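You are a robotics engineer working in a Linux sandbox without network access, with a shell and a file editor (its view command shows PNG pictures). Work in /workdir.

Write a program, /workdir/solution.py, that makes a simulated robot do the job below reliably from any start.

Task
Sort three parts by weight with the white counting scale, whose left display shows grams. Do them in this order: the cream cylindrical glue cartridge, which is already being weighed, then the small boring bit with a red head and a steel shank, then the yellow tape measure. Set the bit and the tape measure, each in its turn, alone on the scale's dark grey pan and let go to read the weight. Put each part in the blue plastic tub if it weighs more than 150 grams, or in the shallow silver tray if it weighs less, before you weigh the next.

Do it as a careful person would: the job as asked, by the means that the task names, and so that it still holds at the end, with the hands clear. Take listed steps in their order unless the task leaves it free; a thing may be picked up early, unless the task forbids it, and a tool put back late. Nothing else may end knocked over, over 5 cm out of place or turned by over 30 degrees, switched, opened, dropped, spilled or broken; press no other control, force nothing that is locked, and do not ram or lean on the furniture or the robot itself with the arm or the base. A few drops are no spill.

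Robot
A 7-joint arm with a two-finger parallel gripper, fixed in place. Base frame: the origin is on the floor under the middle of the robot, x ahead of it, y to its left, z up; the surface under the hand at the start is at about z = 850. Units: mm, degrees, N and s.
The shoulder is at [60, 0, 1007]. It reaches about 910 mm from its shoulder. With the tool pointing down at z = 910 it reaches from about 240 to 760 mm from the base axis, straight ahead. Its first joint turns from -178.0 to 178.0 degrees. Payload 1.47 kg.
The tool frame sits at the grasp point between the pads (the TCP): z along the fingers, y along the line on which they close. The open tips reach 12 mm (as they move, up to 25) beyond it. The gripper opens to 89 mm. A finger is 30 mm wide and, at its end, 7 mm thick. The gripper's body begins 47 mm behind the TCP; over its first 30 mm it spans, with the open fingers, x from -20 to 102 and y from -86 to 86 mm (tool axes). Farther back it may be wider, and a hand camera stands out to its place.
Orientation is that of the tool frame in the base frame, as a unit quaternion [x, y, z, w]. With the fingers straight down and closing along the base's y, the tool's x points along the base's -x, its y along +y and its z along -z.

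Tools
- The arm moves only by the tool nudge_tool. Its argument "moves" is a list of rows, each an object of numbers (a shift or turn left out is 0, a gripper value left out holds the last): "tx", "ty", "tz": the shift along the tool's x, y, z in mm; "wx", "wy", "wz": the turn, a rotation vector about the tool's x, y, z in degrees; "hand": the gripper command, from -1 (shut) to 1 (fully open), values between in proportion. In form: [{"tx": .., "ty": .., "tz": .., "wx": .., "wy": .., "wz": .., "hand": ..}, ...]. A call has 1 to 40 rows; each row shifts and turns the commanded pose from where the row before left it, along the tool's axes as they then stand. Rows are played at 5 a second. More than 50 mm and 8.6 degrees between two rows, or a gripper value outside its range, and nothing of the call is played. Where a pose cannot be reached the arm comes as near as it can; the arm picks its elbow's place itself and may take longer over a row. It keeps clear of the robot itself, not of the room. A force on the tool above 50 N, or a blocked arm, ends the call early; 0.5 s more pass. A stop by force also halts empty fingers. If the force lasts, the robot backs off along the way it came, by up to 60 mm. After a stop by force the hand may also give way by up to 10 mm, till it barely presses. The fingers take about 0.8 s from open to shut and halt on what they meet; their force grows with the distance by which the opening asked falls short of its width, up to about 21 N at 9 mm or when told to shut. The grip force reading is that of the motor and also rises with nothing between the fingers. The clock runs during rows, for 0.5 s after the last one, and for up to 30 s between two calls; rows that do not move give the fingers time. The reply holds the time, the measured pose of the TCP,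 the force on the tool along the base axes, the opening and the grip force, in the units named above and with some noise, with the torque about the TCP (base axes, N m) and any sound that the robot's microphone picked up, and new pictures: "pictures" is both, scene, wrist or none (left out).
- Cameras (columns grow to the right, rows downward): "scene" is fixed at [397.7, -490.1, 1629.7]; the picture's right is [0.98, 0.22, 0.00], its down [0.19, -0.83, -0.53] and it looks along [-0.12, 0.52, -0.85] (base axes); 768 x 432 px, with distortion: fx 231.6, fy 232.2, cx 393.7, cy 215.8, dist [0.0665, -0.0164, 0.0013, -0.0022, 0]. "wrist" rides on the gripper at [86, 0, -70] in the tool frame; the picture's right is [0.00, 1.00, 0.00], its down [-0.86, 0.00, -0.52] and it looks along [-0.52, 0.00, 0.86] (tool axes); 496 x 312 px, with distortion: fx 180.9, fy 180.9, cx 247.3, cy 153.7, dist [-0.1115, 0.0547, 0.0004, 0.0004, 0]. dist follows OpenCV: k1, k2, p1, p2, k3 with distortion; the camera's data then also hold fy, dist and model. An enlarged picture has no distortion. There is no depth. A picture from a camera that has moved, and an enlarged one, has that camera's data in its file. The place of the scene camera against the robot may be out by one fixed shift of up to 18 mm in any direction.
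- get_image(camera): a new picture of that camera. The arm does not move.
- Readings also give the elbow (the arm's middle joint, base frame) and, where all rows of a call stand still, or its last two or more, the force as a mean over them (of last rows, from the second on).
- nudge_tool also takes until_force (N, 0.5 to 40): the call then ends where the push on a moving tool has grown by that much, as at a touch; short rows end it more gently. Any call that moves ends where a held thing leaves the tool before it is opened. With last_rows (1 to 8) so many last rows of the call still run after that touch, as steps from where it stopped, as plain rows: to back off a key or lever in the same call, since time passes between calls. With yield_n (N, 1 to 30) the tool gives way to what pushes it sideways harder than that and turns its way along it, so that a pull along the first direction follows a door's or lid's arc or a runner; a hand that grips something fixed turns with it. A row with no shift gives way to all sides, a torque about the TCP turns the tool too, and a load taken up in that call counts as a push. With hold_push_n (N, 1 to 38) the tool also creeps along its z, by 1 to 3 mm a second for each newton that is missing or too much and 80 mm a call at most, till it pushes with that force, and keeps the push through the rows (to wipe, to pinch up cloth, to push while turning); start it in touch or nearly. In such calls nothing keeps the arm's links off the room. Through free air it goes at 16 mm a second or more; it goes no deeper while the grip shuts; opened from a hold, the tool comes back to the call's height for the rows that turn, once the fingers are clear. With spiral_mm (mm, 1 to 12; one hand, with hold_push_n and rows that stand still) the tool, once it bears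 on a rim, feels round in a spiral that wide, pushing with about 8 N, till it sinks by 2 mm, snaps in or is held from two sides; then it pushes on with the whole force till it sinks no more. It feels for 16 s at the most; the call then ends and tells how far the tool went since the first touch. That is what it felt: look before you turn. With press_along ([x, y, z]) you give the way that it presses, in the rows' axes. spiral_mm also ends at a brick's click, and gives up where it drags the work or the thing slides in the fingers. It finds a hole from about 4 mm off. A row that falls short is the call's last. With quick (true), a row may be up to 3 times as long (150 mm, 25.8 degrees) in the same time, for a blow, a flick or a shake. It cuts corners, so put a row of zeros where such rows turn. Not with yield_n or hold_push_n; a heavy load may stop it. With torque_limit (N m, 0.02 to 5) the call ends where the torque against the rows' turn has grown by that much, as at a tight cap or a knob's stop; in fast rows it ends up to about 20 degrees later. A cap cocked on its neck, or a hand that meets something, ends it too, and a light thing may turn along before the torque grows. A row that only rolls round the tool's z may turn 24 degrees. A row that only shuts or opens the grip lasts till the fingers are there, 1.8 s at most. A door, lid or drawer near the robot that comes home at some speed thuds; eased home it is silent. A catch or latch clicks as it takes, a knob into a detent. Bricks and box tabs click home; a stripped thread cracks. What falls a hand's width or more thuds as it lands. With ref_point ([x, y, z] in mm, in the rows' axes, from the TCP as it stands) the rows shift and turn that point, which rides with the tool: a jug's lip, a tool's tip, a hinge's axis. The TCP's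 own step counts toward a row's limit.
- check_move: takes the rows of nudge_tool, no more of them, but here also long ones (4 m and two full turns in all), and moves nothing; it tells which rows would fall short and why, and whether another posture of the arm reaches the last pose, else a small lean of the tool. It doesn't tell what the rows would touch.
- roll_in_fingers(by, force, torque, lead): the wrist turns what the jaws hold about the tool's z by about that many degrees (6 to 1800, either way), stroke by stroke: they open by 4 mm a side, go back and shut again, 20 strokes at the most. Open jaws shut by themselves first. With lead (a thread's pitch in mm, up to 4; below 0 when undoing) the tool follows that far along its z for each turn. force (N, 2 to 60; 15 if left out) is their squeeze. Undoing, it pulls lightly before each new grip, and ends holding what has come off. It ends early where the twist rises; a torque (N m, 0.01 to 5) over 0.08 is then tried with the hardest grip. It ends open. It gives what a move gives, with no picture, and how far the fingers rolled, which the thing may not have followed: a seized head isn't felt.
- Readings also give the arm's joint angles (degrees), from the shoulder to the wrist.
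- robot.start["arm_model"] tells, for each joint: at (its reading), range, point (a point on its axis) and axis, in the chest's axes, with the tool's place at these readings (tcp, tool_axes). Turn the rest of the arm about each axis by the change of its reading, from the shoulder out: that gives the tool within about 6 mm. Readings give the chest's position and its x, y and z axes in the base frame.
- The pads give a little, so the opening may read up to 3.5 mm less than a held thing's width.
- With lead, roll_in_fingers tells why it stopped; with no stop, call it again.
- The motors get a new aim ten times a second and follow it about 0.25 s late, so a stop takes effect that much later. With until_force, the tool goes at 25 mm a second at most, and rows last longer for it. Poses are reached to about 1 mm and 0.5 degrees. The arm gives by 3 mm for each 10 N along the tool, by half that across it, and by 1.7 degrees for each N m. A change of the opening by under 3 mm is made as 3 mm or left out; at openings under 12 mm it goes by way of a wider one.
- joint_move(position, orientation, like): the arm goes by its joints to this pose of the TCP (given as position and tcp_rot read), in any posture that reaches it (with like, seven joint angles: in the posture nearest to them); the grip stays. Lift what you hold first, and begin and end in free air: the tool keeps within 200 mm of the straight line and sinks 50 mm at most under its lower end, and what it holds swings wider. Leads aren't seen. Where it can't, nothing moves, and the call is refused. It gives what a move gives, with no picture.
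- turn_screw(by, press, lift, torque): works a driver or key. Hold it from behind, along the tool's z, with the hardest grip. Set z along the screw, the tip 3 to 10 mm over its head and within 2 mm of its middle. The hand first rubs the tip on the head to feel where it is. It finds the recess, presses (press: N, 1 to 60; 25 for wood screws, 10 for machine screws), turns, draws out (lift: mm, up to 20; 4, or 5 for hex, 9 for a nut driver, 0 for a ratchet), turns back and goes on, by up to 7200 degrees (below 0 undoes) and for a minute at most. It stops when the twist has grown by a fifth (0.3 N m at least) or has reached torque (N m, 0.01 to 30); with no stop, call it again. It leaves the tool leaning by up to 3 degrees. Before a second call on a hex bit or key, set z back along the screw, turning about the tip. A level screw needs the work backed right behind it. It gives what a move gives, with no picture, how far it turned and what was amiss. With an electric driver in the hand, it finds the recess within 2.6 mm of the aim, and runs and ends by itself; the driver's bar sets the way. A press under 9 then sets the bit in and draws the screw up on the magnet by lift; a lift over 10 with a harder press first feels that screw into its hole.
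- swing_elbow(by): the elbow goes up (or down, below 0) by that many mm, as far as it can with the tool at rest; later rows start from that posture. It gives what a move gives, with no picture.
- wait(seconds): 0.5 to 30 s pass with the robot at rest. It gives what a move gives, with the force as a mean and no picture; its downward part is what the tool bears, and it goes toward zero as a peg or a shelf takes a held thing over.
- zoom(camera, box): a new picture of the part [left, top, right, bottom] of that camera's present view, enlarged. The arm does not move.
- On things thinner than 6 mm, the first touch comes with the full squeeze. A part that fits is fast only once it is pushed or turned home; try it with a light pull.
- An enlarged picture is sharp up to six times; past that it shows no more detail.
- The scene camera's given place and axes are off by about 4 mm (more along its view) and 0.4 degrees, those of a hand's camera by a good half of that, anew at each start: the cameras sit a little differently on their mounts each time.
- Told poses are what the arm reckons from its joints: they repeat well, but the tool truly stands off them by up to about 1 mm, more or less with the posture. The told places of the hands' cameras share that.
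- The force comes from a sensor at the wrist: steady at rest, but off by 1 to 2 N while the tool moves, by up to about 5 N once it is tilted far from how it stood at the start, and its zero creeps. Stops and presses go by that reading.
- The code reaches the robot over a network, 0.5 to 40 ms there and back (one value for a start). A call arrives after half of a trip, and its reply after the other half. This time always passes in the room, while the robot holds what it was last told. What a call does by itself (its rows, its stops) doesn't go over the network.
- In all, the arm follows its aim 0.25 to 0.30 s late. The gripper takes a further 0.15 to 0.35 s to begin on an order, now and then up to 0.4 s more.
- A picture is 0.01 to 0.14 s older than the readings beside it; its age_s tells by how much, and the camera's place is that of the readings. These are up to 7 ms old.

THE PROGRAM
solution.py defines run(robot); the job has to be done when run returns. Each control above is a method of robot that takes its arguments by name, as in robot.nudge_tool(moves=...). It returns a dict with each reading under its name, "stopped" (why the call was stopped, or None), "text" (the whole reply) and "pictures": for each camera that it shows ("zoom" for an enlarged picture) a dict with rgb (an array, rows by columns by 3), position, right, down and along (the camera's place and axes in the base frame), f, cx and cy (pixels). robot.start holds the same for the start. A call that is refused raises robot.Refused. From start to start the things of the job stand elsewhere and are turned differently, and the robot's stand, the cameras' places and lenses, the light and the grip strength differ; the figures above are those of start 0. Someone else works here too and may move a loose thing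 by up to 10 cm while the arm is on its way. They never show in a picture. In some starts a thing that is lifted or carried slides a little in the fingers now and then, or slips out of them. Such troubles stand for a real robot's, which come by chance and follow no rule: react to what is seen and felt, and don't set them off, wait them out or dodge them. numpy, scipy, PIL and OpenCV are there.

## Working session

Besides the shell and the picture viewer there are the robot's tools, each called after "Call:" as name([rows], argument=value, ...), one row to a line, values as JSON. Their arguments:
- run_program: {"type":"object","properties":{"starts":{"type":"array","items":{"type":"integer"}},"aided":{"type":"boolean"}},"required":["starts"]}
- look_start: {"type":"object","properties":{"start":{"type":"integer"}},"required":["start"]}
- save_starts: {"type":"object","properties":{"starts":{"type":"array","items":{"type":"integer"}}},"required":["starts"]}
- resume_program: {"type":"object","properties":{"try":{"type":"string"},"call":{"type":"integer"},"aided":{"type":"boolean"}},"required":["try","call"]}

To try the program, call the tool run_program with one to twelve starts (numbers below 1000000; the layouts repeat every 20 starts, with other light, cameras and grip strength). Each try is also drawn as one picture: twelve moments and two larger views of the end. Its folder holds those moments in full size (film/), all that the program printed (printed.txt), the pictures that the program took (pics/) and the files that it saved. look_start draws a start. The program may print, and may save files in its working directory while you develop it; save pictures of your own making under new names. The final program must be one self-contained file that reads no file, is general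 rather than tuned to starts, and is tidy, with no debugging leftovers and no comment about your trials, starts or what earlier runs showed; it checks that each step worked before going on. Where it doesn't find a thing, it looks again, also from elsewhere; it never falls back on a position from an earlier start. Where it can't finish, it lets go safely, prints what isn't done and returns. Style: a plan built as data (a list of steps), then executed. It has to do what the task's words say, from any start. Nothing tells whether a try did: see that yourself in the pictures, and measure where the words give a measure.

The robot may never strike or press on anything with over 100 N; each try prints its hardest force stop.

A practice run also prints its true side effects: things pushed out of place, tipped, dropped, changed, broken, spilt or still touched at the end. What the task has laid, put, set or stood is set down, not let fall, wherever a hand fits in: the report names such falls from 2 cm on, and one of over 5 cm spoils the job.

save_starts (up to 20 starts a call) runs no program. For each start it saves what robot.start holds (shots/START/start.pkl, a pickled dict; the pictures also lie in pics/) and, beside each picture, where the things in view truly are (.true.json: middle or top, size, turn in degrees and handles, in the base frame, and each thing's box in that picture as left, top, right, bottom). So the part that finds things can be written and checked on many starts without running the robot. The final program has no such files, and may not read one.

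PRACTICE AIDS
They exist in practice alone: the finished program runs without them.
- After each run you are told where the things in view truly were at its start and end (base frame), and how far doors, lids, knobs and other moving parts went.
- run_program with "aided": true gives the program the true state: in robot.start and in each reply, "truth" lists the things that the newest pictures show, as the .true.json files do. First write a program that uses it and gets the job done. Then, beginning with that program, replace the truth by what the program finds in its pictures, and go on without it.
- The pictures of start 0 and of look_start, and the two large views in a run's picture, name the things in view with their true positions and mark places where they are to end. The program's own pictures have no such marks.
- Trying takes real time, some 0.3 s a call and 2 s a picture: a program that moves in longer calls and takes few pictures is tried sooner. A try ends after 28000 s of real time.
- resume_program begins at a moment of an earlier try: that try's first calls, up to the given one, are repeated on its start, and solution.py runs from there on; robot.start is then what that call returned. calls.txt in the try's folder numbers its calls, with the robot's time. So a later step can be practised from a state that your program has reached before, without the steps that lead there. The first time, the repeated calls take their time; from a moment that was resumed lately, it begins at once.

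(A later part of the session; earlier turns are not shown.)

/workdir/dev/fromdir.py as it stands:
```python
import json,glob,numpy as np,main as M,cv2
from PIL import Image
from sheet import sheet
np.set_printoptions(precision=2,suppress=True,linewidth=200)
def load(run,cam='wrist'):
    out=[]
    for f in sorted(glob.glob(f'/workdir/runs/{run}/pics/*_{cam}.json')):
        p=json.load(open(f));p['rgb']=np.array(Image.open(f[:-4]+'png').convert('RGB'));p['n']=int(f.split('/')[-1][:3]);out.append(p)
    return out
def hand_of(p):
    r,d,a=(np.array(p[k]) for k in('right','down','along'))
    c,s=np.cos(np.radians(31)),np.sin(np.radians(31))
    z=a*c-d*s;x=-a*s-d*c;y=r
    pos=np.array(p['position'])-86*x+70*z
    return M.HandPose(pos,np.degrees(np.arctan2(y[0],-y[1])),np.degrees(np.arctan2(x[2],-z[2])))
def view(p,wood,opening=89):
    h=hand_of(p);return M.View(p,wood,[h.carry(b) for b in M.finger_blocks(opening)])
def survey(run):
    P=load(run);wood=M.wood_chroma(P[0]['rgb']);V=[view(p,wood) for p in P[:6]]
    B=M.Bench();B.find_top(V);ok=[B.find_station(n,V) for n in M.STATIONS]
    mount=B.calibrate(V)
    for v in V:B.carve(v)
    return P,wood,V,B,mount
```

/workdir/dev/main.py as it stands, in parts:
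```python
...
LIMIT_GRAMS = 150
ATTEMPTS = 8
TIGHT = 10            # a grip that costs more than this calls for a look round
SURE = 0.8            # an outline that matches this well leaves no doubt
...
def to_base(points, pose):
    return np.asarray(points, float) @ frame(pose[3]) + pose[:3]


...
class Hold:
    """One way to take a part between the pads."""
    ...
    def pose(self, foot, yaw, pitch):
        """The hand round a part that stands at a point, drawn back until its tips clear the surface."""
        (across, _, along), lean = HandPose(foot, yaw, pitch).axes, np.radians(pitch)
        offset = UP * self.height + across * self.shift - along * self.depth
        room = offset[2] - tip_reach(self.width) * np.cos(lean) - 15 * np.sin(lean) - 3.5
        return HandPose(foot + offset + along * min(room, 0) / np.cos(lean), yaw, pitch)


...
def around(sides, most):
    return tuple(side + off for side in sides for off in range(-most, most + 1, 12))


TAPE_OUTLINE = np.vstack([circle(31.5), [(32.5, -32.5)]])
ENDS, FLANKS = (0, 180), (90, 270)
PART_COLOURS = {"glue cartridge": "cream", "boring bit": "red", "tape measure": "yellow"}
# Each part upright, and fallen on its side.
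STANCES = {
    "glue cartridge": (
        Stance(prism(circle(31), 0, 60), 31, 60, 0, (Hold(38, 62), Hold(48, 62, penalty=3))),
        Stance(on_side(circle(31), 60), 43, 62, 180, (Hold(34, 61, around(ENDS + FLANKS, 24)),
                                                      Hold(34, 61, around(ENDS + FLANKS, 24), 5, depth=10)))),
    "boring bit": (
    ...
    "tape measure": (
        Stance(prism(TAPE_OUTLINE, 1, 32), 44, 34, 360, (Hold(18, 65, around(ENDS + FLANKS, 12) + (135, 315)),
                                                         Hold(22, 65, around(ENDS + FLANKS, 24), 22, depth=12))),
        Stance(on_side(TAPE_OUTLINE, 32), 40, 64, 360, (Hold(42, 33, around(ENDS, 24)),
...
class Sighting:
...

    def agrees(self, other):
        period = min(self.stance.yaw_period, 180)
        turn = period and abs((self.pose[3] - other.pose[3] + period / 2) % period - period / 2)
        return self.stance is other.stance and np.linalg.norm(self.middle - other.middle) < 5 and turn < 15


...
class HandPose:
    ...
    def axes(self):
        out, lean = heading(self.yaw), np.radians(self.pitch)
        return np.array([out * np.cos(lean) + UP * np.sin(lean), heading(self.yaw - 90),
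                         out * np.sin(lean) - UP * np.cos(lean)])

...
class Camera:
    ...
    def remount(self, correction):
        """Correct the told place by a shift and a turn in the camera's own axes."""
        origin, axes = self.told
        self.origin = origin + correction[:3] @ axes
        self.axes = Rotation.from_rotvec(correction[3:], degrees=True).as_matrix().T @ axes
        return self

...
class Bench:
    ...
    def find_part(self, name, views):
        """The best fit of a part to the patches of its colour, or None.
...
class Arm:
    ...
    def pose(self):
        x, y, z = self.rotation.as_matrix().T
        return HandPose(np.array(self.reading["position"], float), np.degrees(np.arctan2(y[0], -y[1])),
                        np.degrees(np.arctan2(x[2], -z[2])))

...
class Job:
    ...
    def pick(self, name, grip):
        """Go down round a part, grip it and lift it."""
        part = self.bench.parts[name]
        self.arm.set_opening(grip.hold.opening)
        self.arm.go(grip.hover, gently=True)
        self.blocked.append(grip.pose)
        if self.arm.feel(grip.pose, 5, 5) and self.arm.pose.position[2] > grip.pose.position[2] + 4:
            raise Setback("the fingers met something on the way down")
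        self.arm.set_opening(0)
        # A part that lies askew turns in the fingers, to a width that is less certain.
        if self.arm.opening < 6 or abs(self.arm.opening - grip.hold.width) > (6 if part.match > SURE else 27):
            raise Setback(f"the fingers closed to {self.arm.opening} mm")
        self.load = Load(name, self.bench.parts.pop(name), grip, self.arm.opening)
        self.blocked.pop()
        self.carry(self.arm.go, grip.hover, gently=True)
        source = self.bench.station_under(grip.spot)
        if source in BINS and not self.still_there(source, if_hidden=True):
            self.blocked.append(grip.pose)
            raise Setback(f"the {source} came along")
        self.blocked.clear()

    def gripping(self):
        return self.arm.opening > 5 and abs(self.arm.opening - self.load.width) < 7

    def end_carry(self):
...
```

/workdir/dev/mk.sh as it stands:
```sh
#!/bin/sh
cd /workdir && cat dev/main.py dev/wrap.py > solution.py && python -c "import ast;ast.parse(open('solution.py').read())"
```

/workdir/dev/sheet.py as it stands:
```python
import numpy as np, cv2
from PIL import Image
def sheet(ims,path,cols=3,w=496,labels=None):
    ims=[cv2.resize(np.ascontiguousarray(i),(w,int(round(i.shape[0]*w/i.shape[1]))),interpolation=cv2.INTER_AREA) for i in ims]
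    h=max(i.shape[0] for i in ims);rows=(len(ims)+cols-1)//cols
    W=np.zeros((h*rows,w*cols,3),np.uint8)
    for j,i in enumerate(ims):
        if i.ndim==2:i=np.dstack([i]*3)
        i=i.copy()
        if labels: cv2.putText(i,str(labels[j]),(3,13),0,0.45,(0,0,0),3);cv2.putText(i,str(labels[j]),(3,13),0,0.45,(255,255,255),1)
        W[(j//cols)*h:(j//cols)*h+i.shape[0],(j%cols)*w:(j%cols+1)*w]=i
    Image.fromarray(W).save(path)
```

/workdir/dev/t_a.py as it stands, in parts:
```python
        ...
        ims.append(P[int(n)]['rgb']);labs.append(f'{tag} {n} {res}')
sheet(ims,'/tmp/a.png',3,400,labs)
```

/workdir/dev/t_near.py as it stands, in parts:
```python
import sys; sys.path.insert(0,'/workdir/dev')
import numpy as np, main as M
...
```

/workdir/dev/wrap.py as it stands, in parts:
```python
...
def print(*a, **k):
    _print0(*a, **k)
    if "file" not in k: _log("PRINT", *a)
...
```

Call:
run_program(starts=[2000,2101,2202,2303,2404,2505,2606,2707,2808,2909])

```text
start 2000: the program ran to its end; ended at 299 s after 163 calls; force stops 0; side effects: none; picture: runs/035_start2000/film.png
truly, at the start (base frame, mm): glue cartridge middle [548.0, 31.0, 966.0], turned -31.0 degrees; picking tub middle [620.0, -230.0, 885.0], turned -180.0 degrees; hinge boring bit middle [592.0, 295.0, 881.0], turned -16.0 degrees; scale pan top [640.0, 50.0, 936.0], turned -90.0 degrees; drip tray middle [512.0, -503.0, 870.0], turned -46.0 degrees; tape measure middle [348.0, -255.0, 867.0], turned 153.0 degrees; tare button middle [440.0, 140.0, 944.0], slid to -0.0 (shut 0.0, open 4.0); print button middle [554.0, 365.0, 931.0], slid to -0.0 (shut 0.0, open 4.0); piece weight dial middle [388.0, -50.0, 895.0], turned to -0.0 degrees (shut -60.0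, open 60.0); counting scale middle [600.0, 50.0, 894.0], turned -90.0 degrees; scale pan middle [640.0, 50.0, 930.0], slid to 0.2 (shut -2.0, open 8.0)
truly, at the end (base frame, mm): glue cartridge middle [569.0, -230.0, 884.0], turned -56.0 degrees; picking tub middle [620.0, -230.0, 885.0], turned -180.0 degrees; hinge boring bit middle [513.0, -505.0, 885.0], turned -154.0 degrees; scale pan top [640.0, 50.0, 936.0], turned -90.0 degrees; drip tray middle [512.0, -503.0, 870.0], turned -46.0 degrees; tape measure middle [661.0, -231.0, 871.0], turned 143.0 degrees; piece weight dial middle [388.0, -50.0, 895.0], turned to -0.0 degrees (shut -60.0, open 60.0); scale pan middle [640.0, 50.0, 930.0], slid to -0.0 (shut -2.0, open 8.0); counting scale middle [600.0, 50.0, 894.0], turned -90.0 degrees; tare button middle [440.0, 140.0, 944.0], slid to -0.0 (shut 0.0, open 4.0)
truly, parts that move: tare button slides from 0 (shut) to 4 (open) mm: -0 at the start, -0 to -0 on the way, -0 at the end; print button slides from 0 (shut) to 4 (open) mm: -0 at the start, -0 to -0 on the way, -0 at the end; piece weight dial turns from -60 (shut) to 60 (open) degrees: -0 at the start, -0 to -0 on the way, -0 at the end; scale pan slides from -2 (shut) to 8 (open) mm: 0.2 at the start, -0 to 0.2 on the way, -0 at the end; third bottom third small parts cabinet drawer slides from 0 (shut) to 125 (open) mm: 0 at the start, 0 to 0 on the way, 0 at the end; third bottom right small parts cabinet drawer slides from 0 (shut) to 125 (open) mm: 0 at the start, 0 to 0 on the way, 0 at the end; third bottom second small parts cabinet drawer slides from 0 (shut) to 125 (open) mm: 0 at the start, 0 to 0 on the way, 0 at the end; printer lid turns from 0 (shut) to 95 (open) degrees: -0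 at the start, -0 to -0 on the way, -0 at the end
glue cartridge: 197 g, for the tub
boring bit: 90 g, for the tray
tape measure: 200 g, for the tub

start 2101: the program ran to its end; ended at 286 s after 153 calls; force stops 0; side effects: none; picture: runs/035_start2101/film.png
truly, at the start (base frame, mm): glue cartridge middle [599.0, 107.0, 966.0], turned 4.0 degrees; picking tub middle [640.0, -190.0, 885.0], turned 87.0 degrees; hinge boring bit middle [400.0, 518.0, 881.0], turned -43.0 degrees; scale pan top [690.0, 100.0, 936.0], turned -90.0 degrees; drip tray middle [545.0, -500.0, 870.0], turned -63.0 degrees; tape measure middle [368.0, -339.0, 867.0], turned -87.0 degrees; piece weight dial middle [438.0, 0.0, 895.0], turned to -0.0 degrees (shut -60.0, open 60.0)
truly, at the end (base frame, mm): glue cartridge middle [637.0, -240.0, 884.0], turned -71.0 degrees; picking tub middle [640.0, -190.0, 885.0], turned 87.0 degrees; hinge boring bit middle [532.0, -476.0, 885.0], turned -147.0 degrees; scale pan top [690.0, 100.0, 936.0], turned -90.0 degrees; drip tray middle [545.0, -500.0, 870.0], turned -63.0 degrees; tape measure middle [644.0, -145.0, 871.0], turned 42.0 degrees; piece weight dial middle [438.0, 0.0, 895.0], turned to -0.0 degrees (shut -60.0, open 60.0)
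truly, parts that move: piece weight dial turns from -60 (shut) to 60 (open) degrees: -0 at the start, -0 to -0 on the way, -0 at the end; tare button slides from 0 (shut) to 4 (open) mm: -0 at the start, -0 to -0 on the way, -0 at the end; scale pan slides from -2 (shut) to 8 (open) mm: 0.2 at the start, -0 to 0.2 on the way, -0 at the end; print button slides from 0 (shut) to 4 (open) mm: -0 at the start, -0 to -0 on the way, -0 at the end; printer lid turns from 0 (shut) to 95 (open) degrees: -0 at the start, -0 to -0 on the way, -0 at the end; gauge plunger slides from 0 (shut) to 45 (open) mm: -0 at the start, -0 to -0 on the way, -0 at the end; third bottom third small parts cabinet drawer slides from 0 (shut) to 125 (open) mm: 0 at the start, 0 to 0 on the way, 0 at the end; third bottom right small parts cabinet drawer slides from 0 (shut) to 125 (open) mm: 0 at the start, 0 to 0 on the way, 0 at the end
glue cartridge: 197 g, for the tub
boring bit: 90 g, for the tray
tape measure: 200 g, for the tub

start 2202: the program ran to its end; ended at 283 s after 153 calls; force stops 0; side effects: none; picture: runs/035_start2202/film.png
truly, at the start (base frame, mm): glue cartridge middle [622.0, 12.0, 966.0], turned 63.0 degrees; picking tub middle [628.0, -222.0, 885.0], turned -164.0 degrees; hinge boring bit middle [407.0, 106.0, 881.0], turned 121.0 degrees; scale pan top [690.0, 100.0, 936.0], turned -90.0 degrees; drip tray middle [622.0, -503.0, 870.0], turned 54.0 degrees; tape measure middle [397.0, -243.0, 867.0], turned -148.0 degrees; piece weight dial middle [438.0, 0.0, 895.0], turned to -0.0 degrees (shut -60.0, open 60.0); tare button middle [490.0, 190.0, 944.0], slid to -0.0 (shut 0.0, open 4.0); counting scale middle [650.0, 100.0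, 894.0], turned -90.0 degrees; scale pan middle [690.0, 100.0, 930.0], slid to 0.2 (shut -2.0, open 8.0)
truly, at the end (base frame, mm): glue cartridge middle [580.0, -236.0, 884.0], turned 56.0 degrees; picking tub middle [628.0, -222.0, 885.0], turned -164.0 degrees; hinge boring bit middle [624.0, -505.0, 885.0], turned 81.0 degrees; scale pan top [690.0, 100.0, 936.0], turned -90.0 degrees; drip tray middle [622.0, -503.0, 870.0], turned 54.0 degrees; tape measure middle [666.0, -212.0, 871.0], turned 159.0 degrees; piece weight dial middle [438.0, 0.0, 895.0], turned to -0.0 degrees (shut -60.0, open 60.0)
truly, parts that move: piece weight dial turns from -60 (shut) to 60 (open) degrees: -0 at the start, -0 to -0 on the way, -0 at the end; tare button slides from 0 (shut) to 4 (open) mm: -0 at the start, -0 to -0 on the way, -0 at the end; scale pan slides from -2 (shut) to 8 (open) mm: 0.2 at the start, -0 to 0.2 on the way, -0 at the end; print button slides from 0 (shut) to 4 (open) mm: -0 at the start, -0 to -0 on the way, -0 at the end; printer lid turns from 0 (shut) to 95 (open) degrees: -0 at the start, -0 to -0 on the way, -0 at the end; repair wax stick drawer slides from 0 (shut) to 440 (open) mm: 0 at the start, 0 to 0 on the way, 0 at the end; third bottom right small parts cabinet drawer slides from 0 (shut) to 125 (open) mm: 0 at the start, 0 to 0 on the way, 0 at the end; third bottom third small parts cabinet drawer slides from 0 (shut) to 125 (open) mm: 0 at the start, 0 to 0 on the way, 0 at the end
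glue cartridge: 198 g, for the tub
boring bit: 90 g, for the tray
tape measure: 200 g, for the tub

start 2303: the program ran to its end; ended at 309 s after 170 calls; force stops 0; side effects: none; picture: runs/035_start2303/film.png
truly, at the start (base frame, mm): glue cartridge middle [692.0, 232.0, 966.0], turned -167.0 degrees; picking tub middle [720.0, -130.0, 885.0], turned -180.0 degrees; hinge boring bit middle [469.0, 433.0, 881.0], turned -89.0 degrees; scale pan top [740.0, 150.0, 936.0], turned -90.0 degrees; drip tray middle [607.0, -365.0, 870.0], turned -152.0 degrees; tape measure middle [435.0, -50.0, 867.0], turned 85.0 degrees
truly, at the end (base frame, mm): glue cartridge middle [760.0, -129.0, 884.0], turned 158.0 degrees; picking tub middle [720.0, -130.0, 885.0], turned -180.0 degrees; hinge boring bit middle [608.0, -366.0, 885.0], turned -178.0 degrees; scale pan top [740.0, 150.0, 936.0], turned -90.0 degrees; drip tray middle [607.0, -365.0, 870.0], turned -152.0 degrees; tape measure middle [672.0, -130.0, 871.0], turned 61.0 degrees; piece weight dial middle [488.0, 50.0, 895.0], turned to -0.0 degrees (shut -60.0, open 60.0); tare button middle [540.0, 240.0, 944.0], slid to -0.0 (shut 0.0, open 4.0); scale pan middle [740.0, 150.0, 930.0], slid to -0.0 (shut -2.0, open 8.0); counting scale middle [700.0, 150.0, 894.0], turned -90.0 degrees
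truly, parts that move: piece weight dial turns from -60 (shut) to 60 (open) degrees: -0 at the start, -0 to -0 on the way, -0 at the end; tare button slides from 0 (shut) to 4 (open) mm: -0 at the start, -0 to -0 on the way, -0 at the end; scale pan slides from -2 (shut) to 8 (open) mm: 0.2 at the start, -0 to 0.2 on the way, -0 at the end; print button slides from 0 (shut) to 4 (open) mm: -0 at the start, -0 to -0 on the way, -0 at the end; printer lid turns from 0 (shut) to 95 (open) degrees: -0 at the start, -0 to -0 on the way, -0 at the end
glue cartridge: 197 g, for the tub
the boring bit fell out of the fingers
trying again: stopped in row 7: the held thing left the tool; the commanded pose is now the measured one
boring bit: 90 g, for the tray
tape measure: 200 g, for the tub

start 2404: the program ran to its end; ended at 500 s after 273 calls; force stops 0; side effects: none; picture: runs/035_start2404/film.png
truly, at the start (base frame, mm): glue cartridge middle [660.0, 63.0, 966.0], turned -50.0 degrees; picking tub middle [670.0, -230.0, 885.0], turned 180.0 degrees; hinge boring bit middle [459.0, 223.0, 881.0], turned 100.0 degrees; drip tray middle [437.0, -649.0, 870.0], turned -129.0 degrees; tape measure middle [381.0, -308.0, 867.0], turned 118.0 degrees
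truly, at the end (base frame, mm): glue cartridge middle [619.0, -232.0, 884.0], turned -77.0 degrees; picking tub middle [670.0, -230.0, 885.0], turned 180.0 degrees; hinge boring bit middle [461.0, -619.0, 885.0], turned -44.0 degrees; scale pan top [690.0, 50.0, 936.0], turned -90.0 degrees; drip tray middle [437.0, -649.0, 870.0], turned -129.0 degrees; tape measure middle [674.0, -192.0, 887.0], turned -180.0 degrees; piece weight dial middle [438.0, -50.0, 895.0], turned to -0.0 degrees (shut -60.0, open 60.0); scale pan middle [690.0, 50.0, 930.0], slid to -0.0 (shut -2.0, open 8.0); tare button middle [490.0, 140.0, 944.0], slid to -0.0 (shut 0.0, open 4.0)
truly, parts that move: piece weight dial turns from -60 (shut) to 60 (open) degrees: -0 at the start, -0 to -0 on the way, -0 at the end; scale pan slides from -2 (shut) to 8 (open) mm: 0.2 at the start, -0 to 0.2 on the way, -0 at the end; tare button slides from 0 (shut) to 4 (open) mm: -0 at the start, -0 to -0 on the way, -0 at the end; print button slides from 0 (shut) to 4 (open) mm: -0 at the start, -0 to -0 on the way, -0 at the end; printer lid turns from 0 (shut) to 95 (open) degrees: -0 at the start, -0 to -0 on the way, -0 at the end; third bottom third small parts cabinet drawer slides from 0 (shut) to 125 (open) mm: 0 at the start, 0 to 0 on the way, 0 at the end; third bottom right small parts cabinet drawer slides from 0 (shut) to 125 (open) mm: 0 at the start, 0 to 0 on the way, 0 at the end
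glue cartridge: 197 g, for the tub
boring bit: 90 g, for the tray
tape measure: 200 g, for the tub
the tape measure fell out of the fingers
trying again: stopped in row 7: the held thing left the tool; the commanded pose is now the measured one
the tape measure fell out of the fingers
trying again: stopped in row 10: the held thing left the tool; the commanded pose is now the measured one
the tape measure fell out of the fingers
trying again: stopped in row 4: the held thing left the tool; the commanded pose is now the measured one
the tape measure fell out of the fingers
trying again: stopped in row 5: the held thing left the tool; the commanded pose is now the measured one
trying again: the fingers closed to 74.3 mm
trying again: the fingers closed to 73.9 mm
trying again: the fingers closed to 74.3 mm
not set down again after its fall: tape measure

start 2505: the program ran to its end; ended at 317 s after 168 calls; force stops 0; side effects: none; picture: runs/035_start2505/film.png
truly, at the start (base frame, mm): glue cartridge middle [543.0, 112.0, 966.0], turned -134.0 degrees; picking tub middle [620.0, -130.0, 885.0], turned -180.0 degrees; hinge boring bit middle [429.0, 454.0, 881.0], turned -177.0 degrees; scale pan top [640.0, 150.0, 936.0], turned -90.0 degrees; drip tray middle [526.0, -430.0, 870.0], turned 50.0 degrees; tape measure middle [337.0, -1.0, 867.0], turned -58.0 degrees; piece weight dial middle [388.0, 50.0, 895.0], turned to -0.0 degrees (shut -60.0, open 60.0); tare button middle [440.0, 240.0, 944.0], slid to -0.0 (shut 0.0, open 4.0)
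truly, at the end (base frame, mm): glue cartridge middle [570.0, -128.0, 884.0], turned -174.0 degrees; picking tub middle [620.0, -130.0, 885.0], turned -180.0 degrees; hinge boring bit middle [528.0, -429.0, 885.0], turned 62.0 degrees; scale pan top [640.0, 150.0, 936.0], turned -90.0 degrees; drip tray middle [526.0, -430.0, 870.0], turned 50.0 degrees; tape measure middle [663.0, -128.0, 871.0], turned 45.0 degrees; piece weight dial middle [388.0, 50.0, 895.0], turned to -0.0 degrees (shut -60.0, open 60.0)
truly, parts that move: piece weight dial turns from -60 (shut) to 60 (open) degrees: -0 at the start, -0 to -0 on the way, -0 at the end; tare button slides from 0 (shut) to 4 (open) mm: -0 at the start, -0 to -0 on the way, -0 at the end; scale pan slides from -2 (shut) to 8 (open) mm: 0.2 at the start, -0 to 0.2 on the way, -0 at the end; third bottom right small parts cabinet drawer slides from 0 (shut) to 125 (open) mm: 0 at the start, 0 to 0 on the way, 0 at the end; third bottom third small parts cabinet drawer slides from 0 (shut) to 125 (open) mm: 0 at the start, 0 to 0 on the way, 0 at the end; print button slides from 0 (shut) to 4 (open) mm: -0 at the start, -0 to -0 on the way, -0 at the end; printer lid turns from 0 (shut) to 95 (open) degrees: -0 at the start, -0 to -0 on the way, -0 at the end; repair wax stick drawer slides from 0 (shut) to 440 (open) mm: 0 at the start, 0 to 0 on the way, 0 at the end
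glue cartridge: 197 g, for the tub
the boring bit fell out of the fingers
trying again: stopped in row 5: the held thing left the tool; the commanded pose is now the measured one
boring bit: 90 g, for the tray
tape measure: 200 g, for the tub

start 2606: the program ran to its end; ended at 267 s after 147 calls; force stops 0; side effects: none; picture: runs/035_start2606/film.png
truly, at the start (base frame, mm): glue cartridge middle [741.0, 191.0, 966.0], turned -136.0 degrees; picking tub middle [674.0, -165.0, 885.0], turned 12.0 degrees; hinge boring bit middle [492.0, 523.0, 881.0], turned -44.0 degrees; scale pan top [740.0, 150.0, 936.0], turned -90.0 degrees; drip tray middle [570.0, -503.0, 870.0], turned 171.0 degrees; tape measure middle [464.0, -320.0, 867.0], turned 27.0 degrees
truly, at the end (base frame, mm): glue cartridge middle [723.0, -154.0, 884.0], turned -151.0 degrees; picking tub middle [674.0, -165.0, 885.0], turned 12.0 degrees; hinge boring bit middle [568.0, -501.0, 885.0], turned -130.0 degrees; scale pan top [740.0, 150.0, 936.0], turned -90.0 degrees; drip tray middle [570.0, -503.0, 870.0], turned 171.0 degrees; tape measure middle [627.0, -174.0, 871.0], turned 72.0 degrees
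truly, parts that move: piece weight dial turns from -60 (shut) to 60 (open) degrees: -0 at the start, -0 to -0 on the way, -0 at the end; tare button slides from 0 (shut) to 4 (open) mm: -0 at the start, -0 to -0 on the way, -0 at the end; scale pan slides from -2 (shut) to 8 (open) mm: 0.2 at the start, -0 to 0.2 on the way, -0 at the end; print button slides from 0 (shut) to 4 (open) mm: -0 at the start, -0 to -0 on the way, -0 at the end; printer lid turns from 0 (shut) to 95 (open) degrees: -0 at the start, -0 to -0 on the way, -0 at the end
glue cartridge: 197 g, for the tub
boring bit: 90 g, for the tray
tape measure: 200 g, for the tub

start 2707: the program ran to its end; ended at 299 s after 162 calls; force stops 0; side effects: none; picture: runs/035_start2707/film.png
truly, at the start (base frame, mm): glue cartridge middle [719.0, 187.0, 966.0], turned 71.0 degrees; picking tub middle [670.0, -180.0, 885.0], turned -180.0 degrees; hinge boring bit middle [414.0, 109.0, 881.0], turned -2.0 degrees; scale pan top [690.0, 100.0, 936.0], turned -90.0 degrees; drip tray middle [595.0, -451.0, 870.0], turned 85.0 degrees; tape measure middle [491.0, -113.0, 867.0], turned 0.0 degrees; tare button middle [490.0, 190.0, 944.0], slid to -0.0 (shut 0.0, open 4.0); piece weight dial middle [438.0, 0.0, 895.0], turned to -0.0 degrees (shut -60.0, open 60.0)
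truly, at the end (base frame, mm): glue cartridge middle [721.0, -180.0, 884.0], turned 54.0 degrees; picking tub middle [670.0, -180.0, 885.0], turned -180.0 degrees; hinge boring bit middle [596.0, -452.0, 885.0], turned -40.0 degrees; scale pan top [690.0, 100.0, 936.0], turned -90.0 degrees; drip tray middle [595.0, -451.0, 870.0], turned 85.0 degrees; tape measure middle [624.0, -183.0, 871.0], turned -33.0 degrees; piece weight dial middle [438.0, 0.0, 895.0], turned to -0.0 degrees (shut -60.0, open 60.0); scale pan middle [690.0, 100.0, 930.0], slid to -0.0 (shut -2.0, open 8.0); counting scale middle [650.0, 100.0, 894.0], turned -90.0 degrees; tare button middle [490.0, 190.0, 944.0], slid to -0.0 (shut 0.0, open 4.0)
truly, parts that move: tare button slides from 0 (shut) to 4 (open) mm: -0 at the start, -0 to -0 on the way, -0 at the end; piece weight dial turns from -60 (shut) to 60 (open) degrees: -0 at the start, -0 to -0 on the way, -0 at the end; scale pan slides from -2 (shut) to 8 (open) mm: 0.2 at the start, -0 to 0.2 on the way, -0 at the end; print button slides from 0 (shut) to 4 (open) mm: -0 at the start, -0 to -0 on the way, -0 at the end; printer lid turns from 0 (shut) to 95 (open) degrees: -0 at the start, -0 to -0 on the way, -0 at the end; third bottom second small parts cabinet drawer slides from 0 (shut) to 125 (open) mm: 0 at the start, 0 to 0 on the way, 0 at the end; third bottom right small parts cabinet drawer slides from 0 (shut) to 125 (open) mm: 0 at the start, 0 to 0 on the way, 0 at the end; third bottom third small parts cabinet drawer slides from 0 (shut) to 125 (open) mm: 0 at the start, 0 to 0 on the way, 0 at the end
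glue cartridge: 197 g, for the tub
boring bit: 90 g, for the tray
tape measure: 200 g, for the tub

start 2808: the program ran to its end; ended at 291 s after 163 calls; force stops 0; side effects: none; picture: runs/035_start2808/film.png
truly, at the start (base frame, mm): glue cartridge middle [786.0, 86.0, 966.0], turned 30.0 degrees; picking tub middle [670.0, -180.0, 885.0], turned -180.0 degrees; hinge boring bit middle [390.0, 424.0, 881.0], turned -119.0 degrees; scale pan top [690.0, 100.0, 936.0], turned -90.0 degrees; drip tray middle [598.0, -411.0, 870.0], turned -69.0 degrees; tape measure middle [471.0, -121.0, 867.0], turned -33.0 degrees; tare button middle [490.0, 190.0, 944.0], slid to -0.0 (shut 0.0, open 4.0); piece weight dial middle [438.0, 0.0, 895.0], turned to -0.0 degrees (shut -60.0, open 60.0)
truly, at the end (base frame, mm): glue cartridge middle [722.0, -177.0, 884.0], turned 22.0 degrees; picking tub middle [670.0, -180.0, 885.0], turned -180.0 degrees; hinge boring bit middle [597.0, -408.0, 885.0], turned 148.0 degrees; scale pan top [690.0, 100.0, 936.0], turned -90.0 degrees; drip tray middle [598.0, -411.0, 870.0], turned -69.0 degrees; tape measure middle [630.0, -176.0, 871.0], turned 43.0 degrees; piece weight dial middle [438.0, 0.0, 895.0], turned to -0.0 degrees (shut -60.0, open 60.0); scale pan middle [690.0, 100.0, 930.0], slid to -0.0 (shut -2.0, open 8.0); counting scale middle [650.0, 100.0, 894.0], turned -90.0 degrees; tare button middle [490.0, 190.0, 944.0], slid to -0.0 (shut 0.0, open 4.0)
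truly, parts that move: tare button slides from 0 (shut) to 4 (open) mm: -0 at the start, -0 to -0 on the way, -0 at the end; piece weight dial turns from -60 (shut) to 60 (open) degrees: -0 at the start, -0 to -0 on the way, -0 at the end; scale pan slides from -2 (shut) to 8 (open) mm: 0.2 at the start, -0 to 0.2 on the way, -0 at the end; print button slides from 0 (shut) to 4 (open) mm: -0 at the start, -0 to -0 on the way, -0 at the end; printer lid turns from 0 (shut) to 95 (open) degrees: -0 at the start, -0 to -0 on the way, -0 at the end; third bottom third small parts cabinet drawer slides from 0 (shut) to 125 (open) mm: 0 at the start, 0 to 0 on the way, 0 at the end; third bottom right small parts cabinet drawer slides from 0 (shut) to 125 (open) mm: 0 at the start, 0 to 0 on the way, 0 at the end; third bottom second small parts cabinet drawer slides from 0 (shut) to 125 (open) mm: 0 at the start, 0 to 0 on the way, 0 at the end
glue cartridge: 197 g, for the tub
boring bit: 90 g, for the tray
trying again: the fingers closed to 71.3 mm
tape measure: 200 g, for the tub

start 2909: the program ran to its end; ended at 298 s after 164 calls; force stops 0; side effects: none; picture: runs/035_start2909/film.png
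truly, at the start (base frame, mm): glue cartridge middle [736.0, 19.0, 966.0], turned -152.0 degrees; picking tub middle [720.0, -180.0, 885.0], turned -180.0 degrees; hinge boring bit middle [410.0, 123.0, 881.0], turned -20.0 degrees; scale pan top [740.0, 100.0, 936.0], turned -90.0 degrees; drip tray middle [733.0, -473.0, 870.0], turned -5.0 degrees; tape measure middle [411.0, -53.0, 867.0], turned 14.0 degrees; piece weight dial middle [488.0, 0.0, 895.0], turned to -0.0 degrees (shut -60.0, open 60.0); tare button middle [540.0, 190.0, 944.0], slid to -0.0 (shut 0.0, open 4.0)
truly, at the end (base frame, mm): glue cartridge middle [671.0, -180.0, 884.0], turned -169.0 degrees; picking tub middle [720.0, -180.0, 885.0], turned -180.0 degrees; hinge boring bit middle [705.0, -469.0, 885.0], turned -69.0 degrees; scale pan top [740.0, 100.0, 936.0], turned -90.0 degrees; drip tray middle [733.0, -473.0, 870.0], turned -5.0 degrees; tape measure middle [753.0, -178.0, 871.0], turned -1.0 degrees; piece weight dial middle [488.0, 0.0, 895.0], turned to -0.0 degrees (shut -60.0, open 60.0)
truly, parts that move: piece weight dial turns from -60 (shut) to 60 (open) degrees: -0 at the start, -0 to -0 on the way, -0 at the end; tare button slides from 0 (shut) to 4 (open) mm: -0 at the start, -0 to -0 on the way, -0 at the end; scale pan slides from -2 (shut) to 8 (open) mm: 0.2 at the start, -0 to 0.2 on the way, -0 at the end; print button slides from 0 (shut) to 4 (open) mm: -0 at the start, -0 to -0 on the way, -0 at the end; third bottom right small parts cabinet drawer slides from 0 (shut) to 125 (open) mm: 0 at the start, 0 to 0 on the way, 0 at the end; third bottom third small parts cabinet drawer slides from 0 (shut) to 125 (open) mm: 0 at the start, 0 to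 0 on the way, 0 at the end; third bottom second small parts cabinet drawer slides from 0 (shut) to 125 (open) mm: 0 at the start, 0 to 0 on the way, 0 at the end; third third right small parts cabinet drawer slides from 0 (shut) to 125 (open) mm: 0 at the start, 0 to 0 on the way, 0 at the end
glue cartridge: 197 g, for the tub
boring bit: 90 g, for the tray
the boring bit fell out of the fingers
trying again: stopped in row 7: the held thing left the tool; the commanded pose is now the measured one
tape measure: 200 g, for the tub
```

```bash
cd /workdir; ls runs/035_start2404/pics | grep png | tr '\n' ' '; cat > dev/t_2404.py <<'E'
import sys; sys.path.insert(0,'/workdir/dev')
from fromdir import *
P,wood,V,B,mount=survey('035_start2404')
ims=[]
for p in P:
    if p['n']<140: continue
    v=view(p,wood).remount(mount); s=B.find_part('tape measure',[v]); h=hand_of(p)
    print(p['n'],h.position.round(),round(h.yaw),round(h.pitch), s and (M.STANCES['tape measure'].index(s.stance),s.pose.round(),round(s.match,2)))
    if p['n']>165:
        im=p['rgb'].copy(); cv2.putText(im,str(p['n']),(4,24),0,0.8,(255,0,0),2); ims.append(cv2.resize(im,None,fx=.62,fy=.62,interpolation=cv2.INTER_AREA))
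ims=ims[-25:]
while len(ims)%5: ims.append(ims[0]*0)
Image.fromarray(np.vstack([np.hstack(ims[i:i+5]) for i in range(0,len(ims),5)])).save('/tmp/a.png')
E
python dev/t_2404.py
```

```text
000_scene.png 000_wrist.png 003_wrist.png 006_wrist.png 008_wrist.png 011_wrist.png 013_wrist.png 017_wrist.png 020_wrist.png 021_zoom.png 023_zoom.png 026_wrist.png 028_wrist.png 030_wrist.png 040_wrist.png 048_wrist.png 050_wrist.png 053_wrist.png 055_wrist.png 072_wrist.png 074_wrist.png 075_zoom.png 078_zoom.png 080_wrist.png 083_wrist.png 085_wrist.png 094_wrist.png 100_wrist.png 108_wrist.png 110_wrist.png 114_wrist.png 117_wrist.png 132_wrist.png 134_wrist.png 135_zoom.png 137_zoom.png 141_wrist.png 143_wrist.png 145_wrist.png 147_wrist.png 150_wrist.png 162_wrist.png 164_wrist.png 167_wrist.png 180_wrist.png 182_wrist.png 184_wrist.png 187_wrist.png 189_wrist.png 192_wrist.png 195_wrist.png 197_wrist.png 199_wrist.png 211_wrist.png 214_wrist.png 216_wrist.png 218_wrist.png 220_wrist.png 222_wrist.png 225_wrist.png 237_wrist.png 239_wrist.png 241_wrist.png 243_wrist.png 254_wrist.png 256_wrist.png 259_wrist.png 269_wrist.png 271_wrist.png 274_wrist.png 284_wrist.png 286_wrist.png 288_wrist.png 291_wrist.png 293_wrist.png 295_wrist.png 297_wrist.png 299_wrist.png 301_wrist.png 303_wrist.png 305_wrist.png 307_wrist.png 310_wrist.png 141 [ 581.   40. 1062.] 4 25 (0, array([645.,  46., 936., 185.]), np.float64(0.98))
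143 [ 582.   41. 1062.] 4 25 (0, array([645.,  46., 936., 185.]), np.float64(0.98))
145 [ 643.   46. 1015.] 5 10 (0, array([633., -20., 936., 181.]), np.float64(0.81))
147 [ 581.   40. 1062.] 5 25 (0, array([634., -19., 936., 187.]), np.float64(0.96))
150 [ 632.  -20. 1015.] 6 10 (0, array([633., -19., 936., 183.]), np.float64(0.89))
162 [ 602. -206. 1149.] -20 25 (0, array([630., -16., 936., 314.]), np.float64(0.71))
164 [ 570.  -17. 1062.] -2 25 (0, array([628., -20., 936., 195.]), np.float64(0.98))
167 [ 626.  -21. 1015.] 15 10 (0, array([628., -20., 936., 192.]), np.float64(0.91))
180 [ 602. -204. 1149.] -21 25 (1, array([ 655., -183.,  854.,    1.]), np.float64(0.7))
182 [ 639. -168.  980.] -16 25 (1, array([ 651., -184.,  854.,   -2.]), np.float64(0.66))
184 [ 590. -166.  995.] -17 25 (1, array([ 661., -184.,  854.,  359.]), np.float64(0.7))
187 [ 573. -160.  983.] -17 35 (1, array([ 654., -184.,  854.,   -1.]), np.float64(0.74))
189 [ 580. -251.  966.] 42 45 (1, array([ 667., -182.,  854.,  354.]), np.float64(0.66))
192 [628. -89. 980.] -77 45 (1, array([ 662., -185.,  854.,  187.]), np.float64(0.54))
195 [ 504. -347. 1065.] -38 25 (0, array([ 675., -166.,  854.,  202.]), np.float64(0.62))
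197 [ 623.   39. 1067.] 4 25 None
199 [ 662. -186.  962.] 77 10 (1, array([ 665., -187.,  854.,  182.]), np.float64(0.62))
211 [ 604. -205. 1149.] -20 25 (1, array([ 690., -181.,  854.,  374.]), np.float64(0.73))
214 [ 605. -170.  996.] -18 25 (1, array([ 690., -182.,  854.,  374.]), np.float64(0.75))
216 [ 630. -165.  995.] -16 25 (1, array([ 689., -182.,  854.,   14.]), np.float64(0.72))
218 [ 612. -161.  983.] -16 35 (1, array([ 691., -182.,  854.,  194.]), np.float64(0.71))
220 [ 620. -251.  967.] 44 45 (1, array([ 691., -181.,  854.,  193.]), np.float64(0.67))
222 [667. -87. 980.] -76 45 (1, array([ 691., -181.,  854.,  198.]), np.float64(0.63))
225 [ 691. -181.  963.] -100 9 (1, array([ 691., -179.,  854.,  189.]), np.float64(0.65))
237 [ 603. -205. 1149.] -21 25 (1, array([ 676., -193.,  854.,  180.]), np.float64(0.83))
239 [ 630. -160.  995.] -16 25 (1, array([ 675., -195.,  854.,  182.]), np.float64(0.77))
241 [ 614. -176.  995.] -18 25 (1, array([ 675., -194.,  854.,  180.]), np.float64(0.86))
243 [ 676. -193.  963.] -114 10 (1, array([ 677., -190.,  854.,    3.]), np.float64(0.78))
254 [ 603. -205. 1149.] -21 25 (1, array([ 675., -193.,  854.,    2.]), np.float64(0.85))
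256 [ 614. -175.  995.] -17 25 (1, array([ 674., -194.,  854.,    0.]), np.float64(0.86))
259 [ 676. -190.  963.] 66 10 (1, array([ 676., -197.,  854.,  183.]), np.float64(0.69))
269 [ 604. -205. 1149.] -21 25 (1, array([ 674., -193.,  854.,  181.]), np.float64(0.84))
271 [ 613. -175.  995.] -18 25 (1, array([ 674., -193.,  854.,    0.]), np.float64(0.87))
274 [ 673. -196.  963.] 67 10 (1, array([ 675., -196.,  854.,  183.]), np.float64(0.69))
284 [ 604. -205. 1149.] -21 25 (1, array([ 673., -192.,  854.,  182.]), np.float64(0.88))
286 [ 613. -174.  996.] -17 25 (1, array([ 672., -193.,  854.,  180.]), np.float64(0.87))
288 [ 602. -205. 1149.] -21 25 (1, array([ 673., -192.,  854.,  181.]), np.float64(0.86))
291 [ 611. -174.  995.] -18 24 (1, array([ 672., -193.,  854.,    1.]), np.float64(0.87))
293 [ 611. -174.  996.] -18 25 (1, array([ 672., -193.,  854.,    1.]), np.float64(0.87))
295 [ 603. -206. 1150.] -21 25 (1, array([ 672., -192.,  854.,    2.]), np.float64(0.85))
297 [ 611. -174.  994.] -18 25 (1, array([ 672., -193.,  854.,    1.]), np.float64(0.87))
299 [ 428. -567.  994.] -57 25 None
301 [ 400. -585. 1119.] -60 25 None
303 [ 425. -565.  994.] -57 25 None
305 [ 561. -208.  993.] -23 25 (1, array([ 675., -191.,  854.,  181.]), np.float64(0.83))
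307 [ 603. -206. 1149.] -21 25 (1, array([ 673., -192.,  854.,  182.]), np.float64(0.86))
310 [ 559. -209.  993.] -22 25 (1, array([ 675., -191.,  854.,  181.]), np.float64(0.83))
```

View /tmp/a.png

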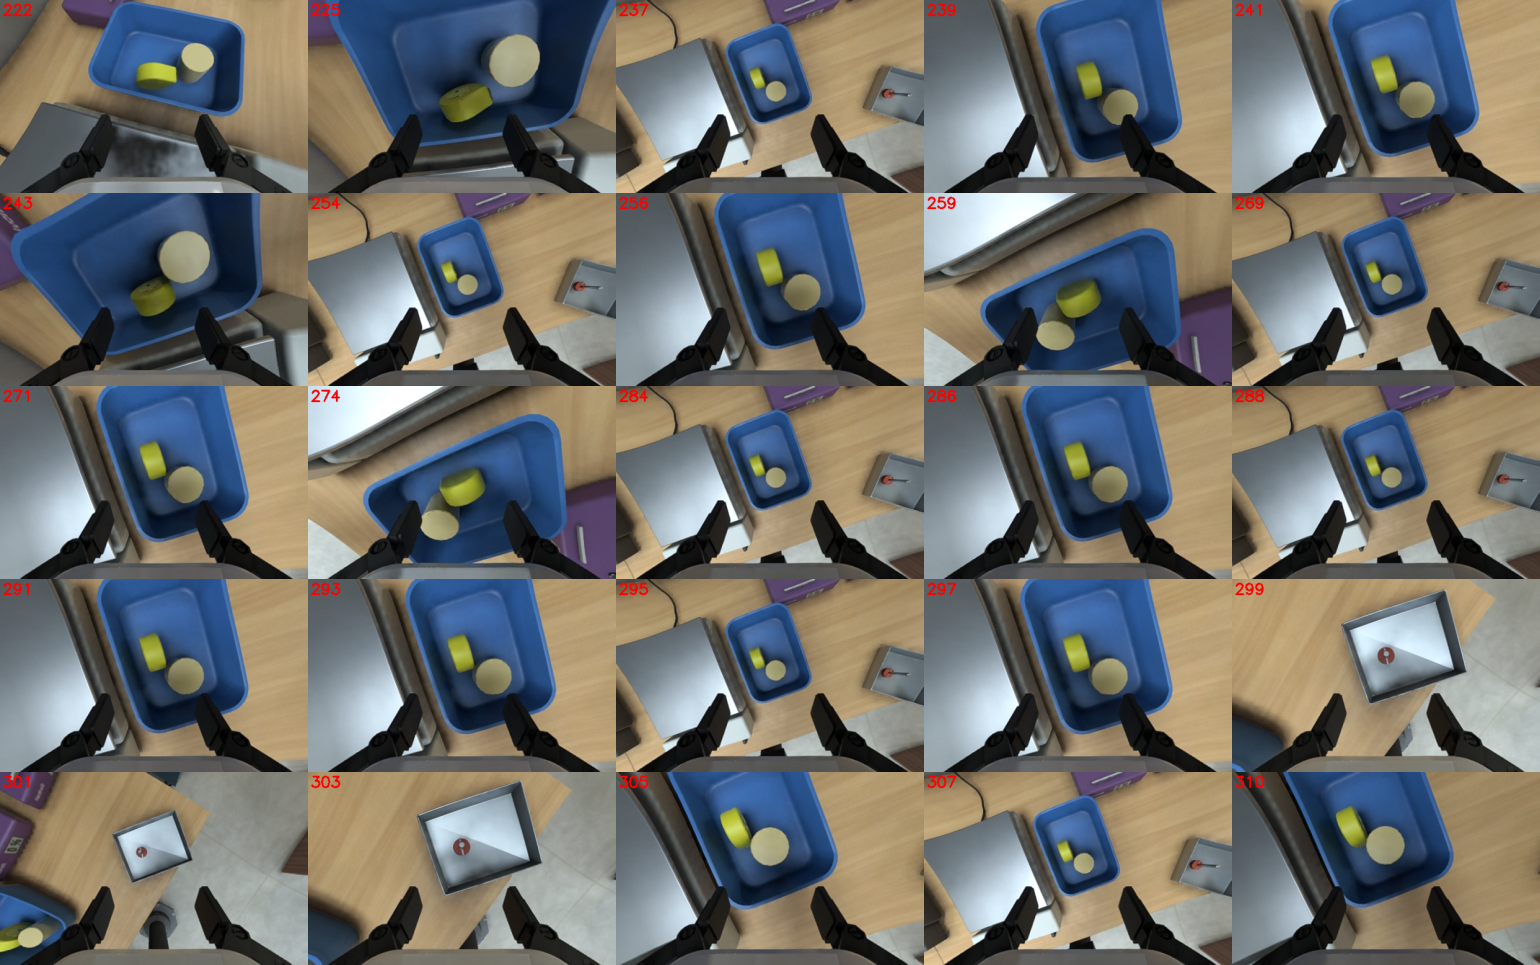

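```bash
cd /workdir; python - <<'E'
p='dev/main.py'; s=open(p).read()
def rep(a,b):
    global s
    assert s.count(a)==1,(s.count(a),a)
    s=s.replace(a,b)
rep("ATTEMPTS = 8\n","ATTEMPTS = 12\n")
rep("""ENDS, FLANKS = (0, 180), (90, 270)
""","""ENDS, FLANKS = (0, 180), (90, 270)
OFF_TAPE_CORNER = tuple(side + off for side in FLANKS for off in range(0, 91, 15))
""")
rep("""(Hold(18, 65, around(ENDS + FLANKS, 12) + (135, 315)),
""","""(Hold(18, 65, OFF_TAPE_CORNER),
                                                         Hold(18, 65, around(ENDS + FLANKS, 12), 5),
""")
rep("""    def agrees(self, other):
""","""    def width_along(self, direction):
        return np.ptp(to_base(self.stance.body, self.pose) @ direction)

    def agrees(self, other):
""")
rep("""        # A part that lies askew turns in the fingers, to a width that is less certain.
        if self.arm.opening < 6 or abs(self.arm.opening - grip.hold.width) > (6 if part.match > SURE else 27):
            raise""","""        # Taken askew, a part meets the pads with its corners, unless it turns square in them.
        widest = max(grip.hold.width, part.width_along(grip.pose.axes[1]) if grip.hold.headings else 0)
        slack = 6 if part.match > SURE else 27
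        if not max(grip.hold.width - slack, 6) <= self.arm.opening <= widest + slack:
            raise""")
rep("""        return self.arm.opening > 5 and abs(self.arm.opening - self.load.width) < 7
""","""        narrow, wide = sorted((self.load.width, self.load.grip.hold.width))
        return max(narrow - 7, 5) < self.arm.opening < wide + 7
""")
open(p,'w').write(s)
E
python - <<'E'
import sys; sys.path.insert(0,'/workdir/dev')
import numpy as np, main as M
for k,st in enumerate(M.STANCES['tape measure']):
    s=M.Sighting(st,np.array([500,0,850,0.]),1)
    for h in st.holds:
        print(k,h.width,h.penalty,{a:round(s.width_along(h.pose(s.pose[:3],a,0).axes[1])) for a in h.headings if -30<a<210})
E
cp dev/main.py dev/main_v8.py; sh dev/mk.sh
```

```text
0 65 0 {90: 64, 105: 63, 120: 63, 135: 63, 150: 63, 165: 63, 180: 64}
0 65 5 {-12: 63, 0: 64, 12: 70, 168: 63, 180: 64, 192: 70, 78: 70, 90: 64, 102: 63}
0 65 22 {-24: 63, -12: 63, 0: 64, 12: 70, 24: 74, 156: 63, 168: 63, 180: 64, 192: 70, 204: 74, 66: 74, 78: 70, 90: 64, 102: 63, 114: 63}
1 33 0 {-24: 55, -12: 45, 0: 32, 12: 45, 24: 55, 156: 55, 168: 45, 180: 32, 192: 45, 204: 55}
1 65 4 {66: 71, 78: 69, 90: 64, 102: 69, 114: 71}
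```

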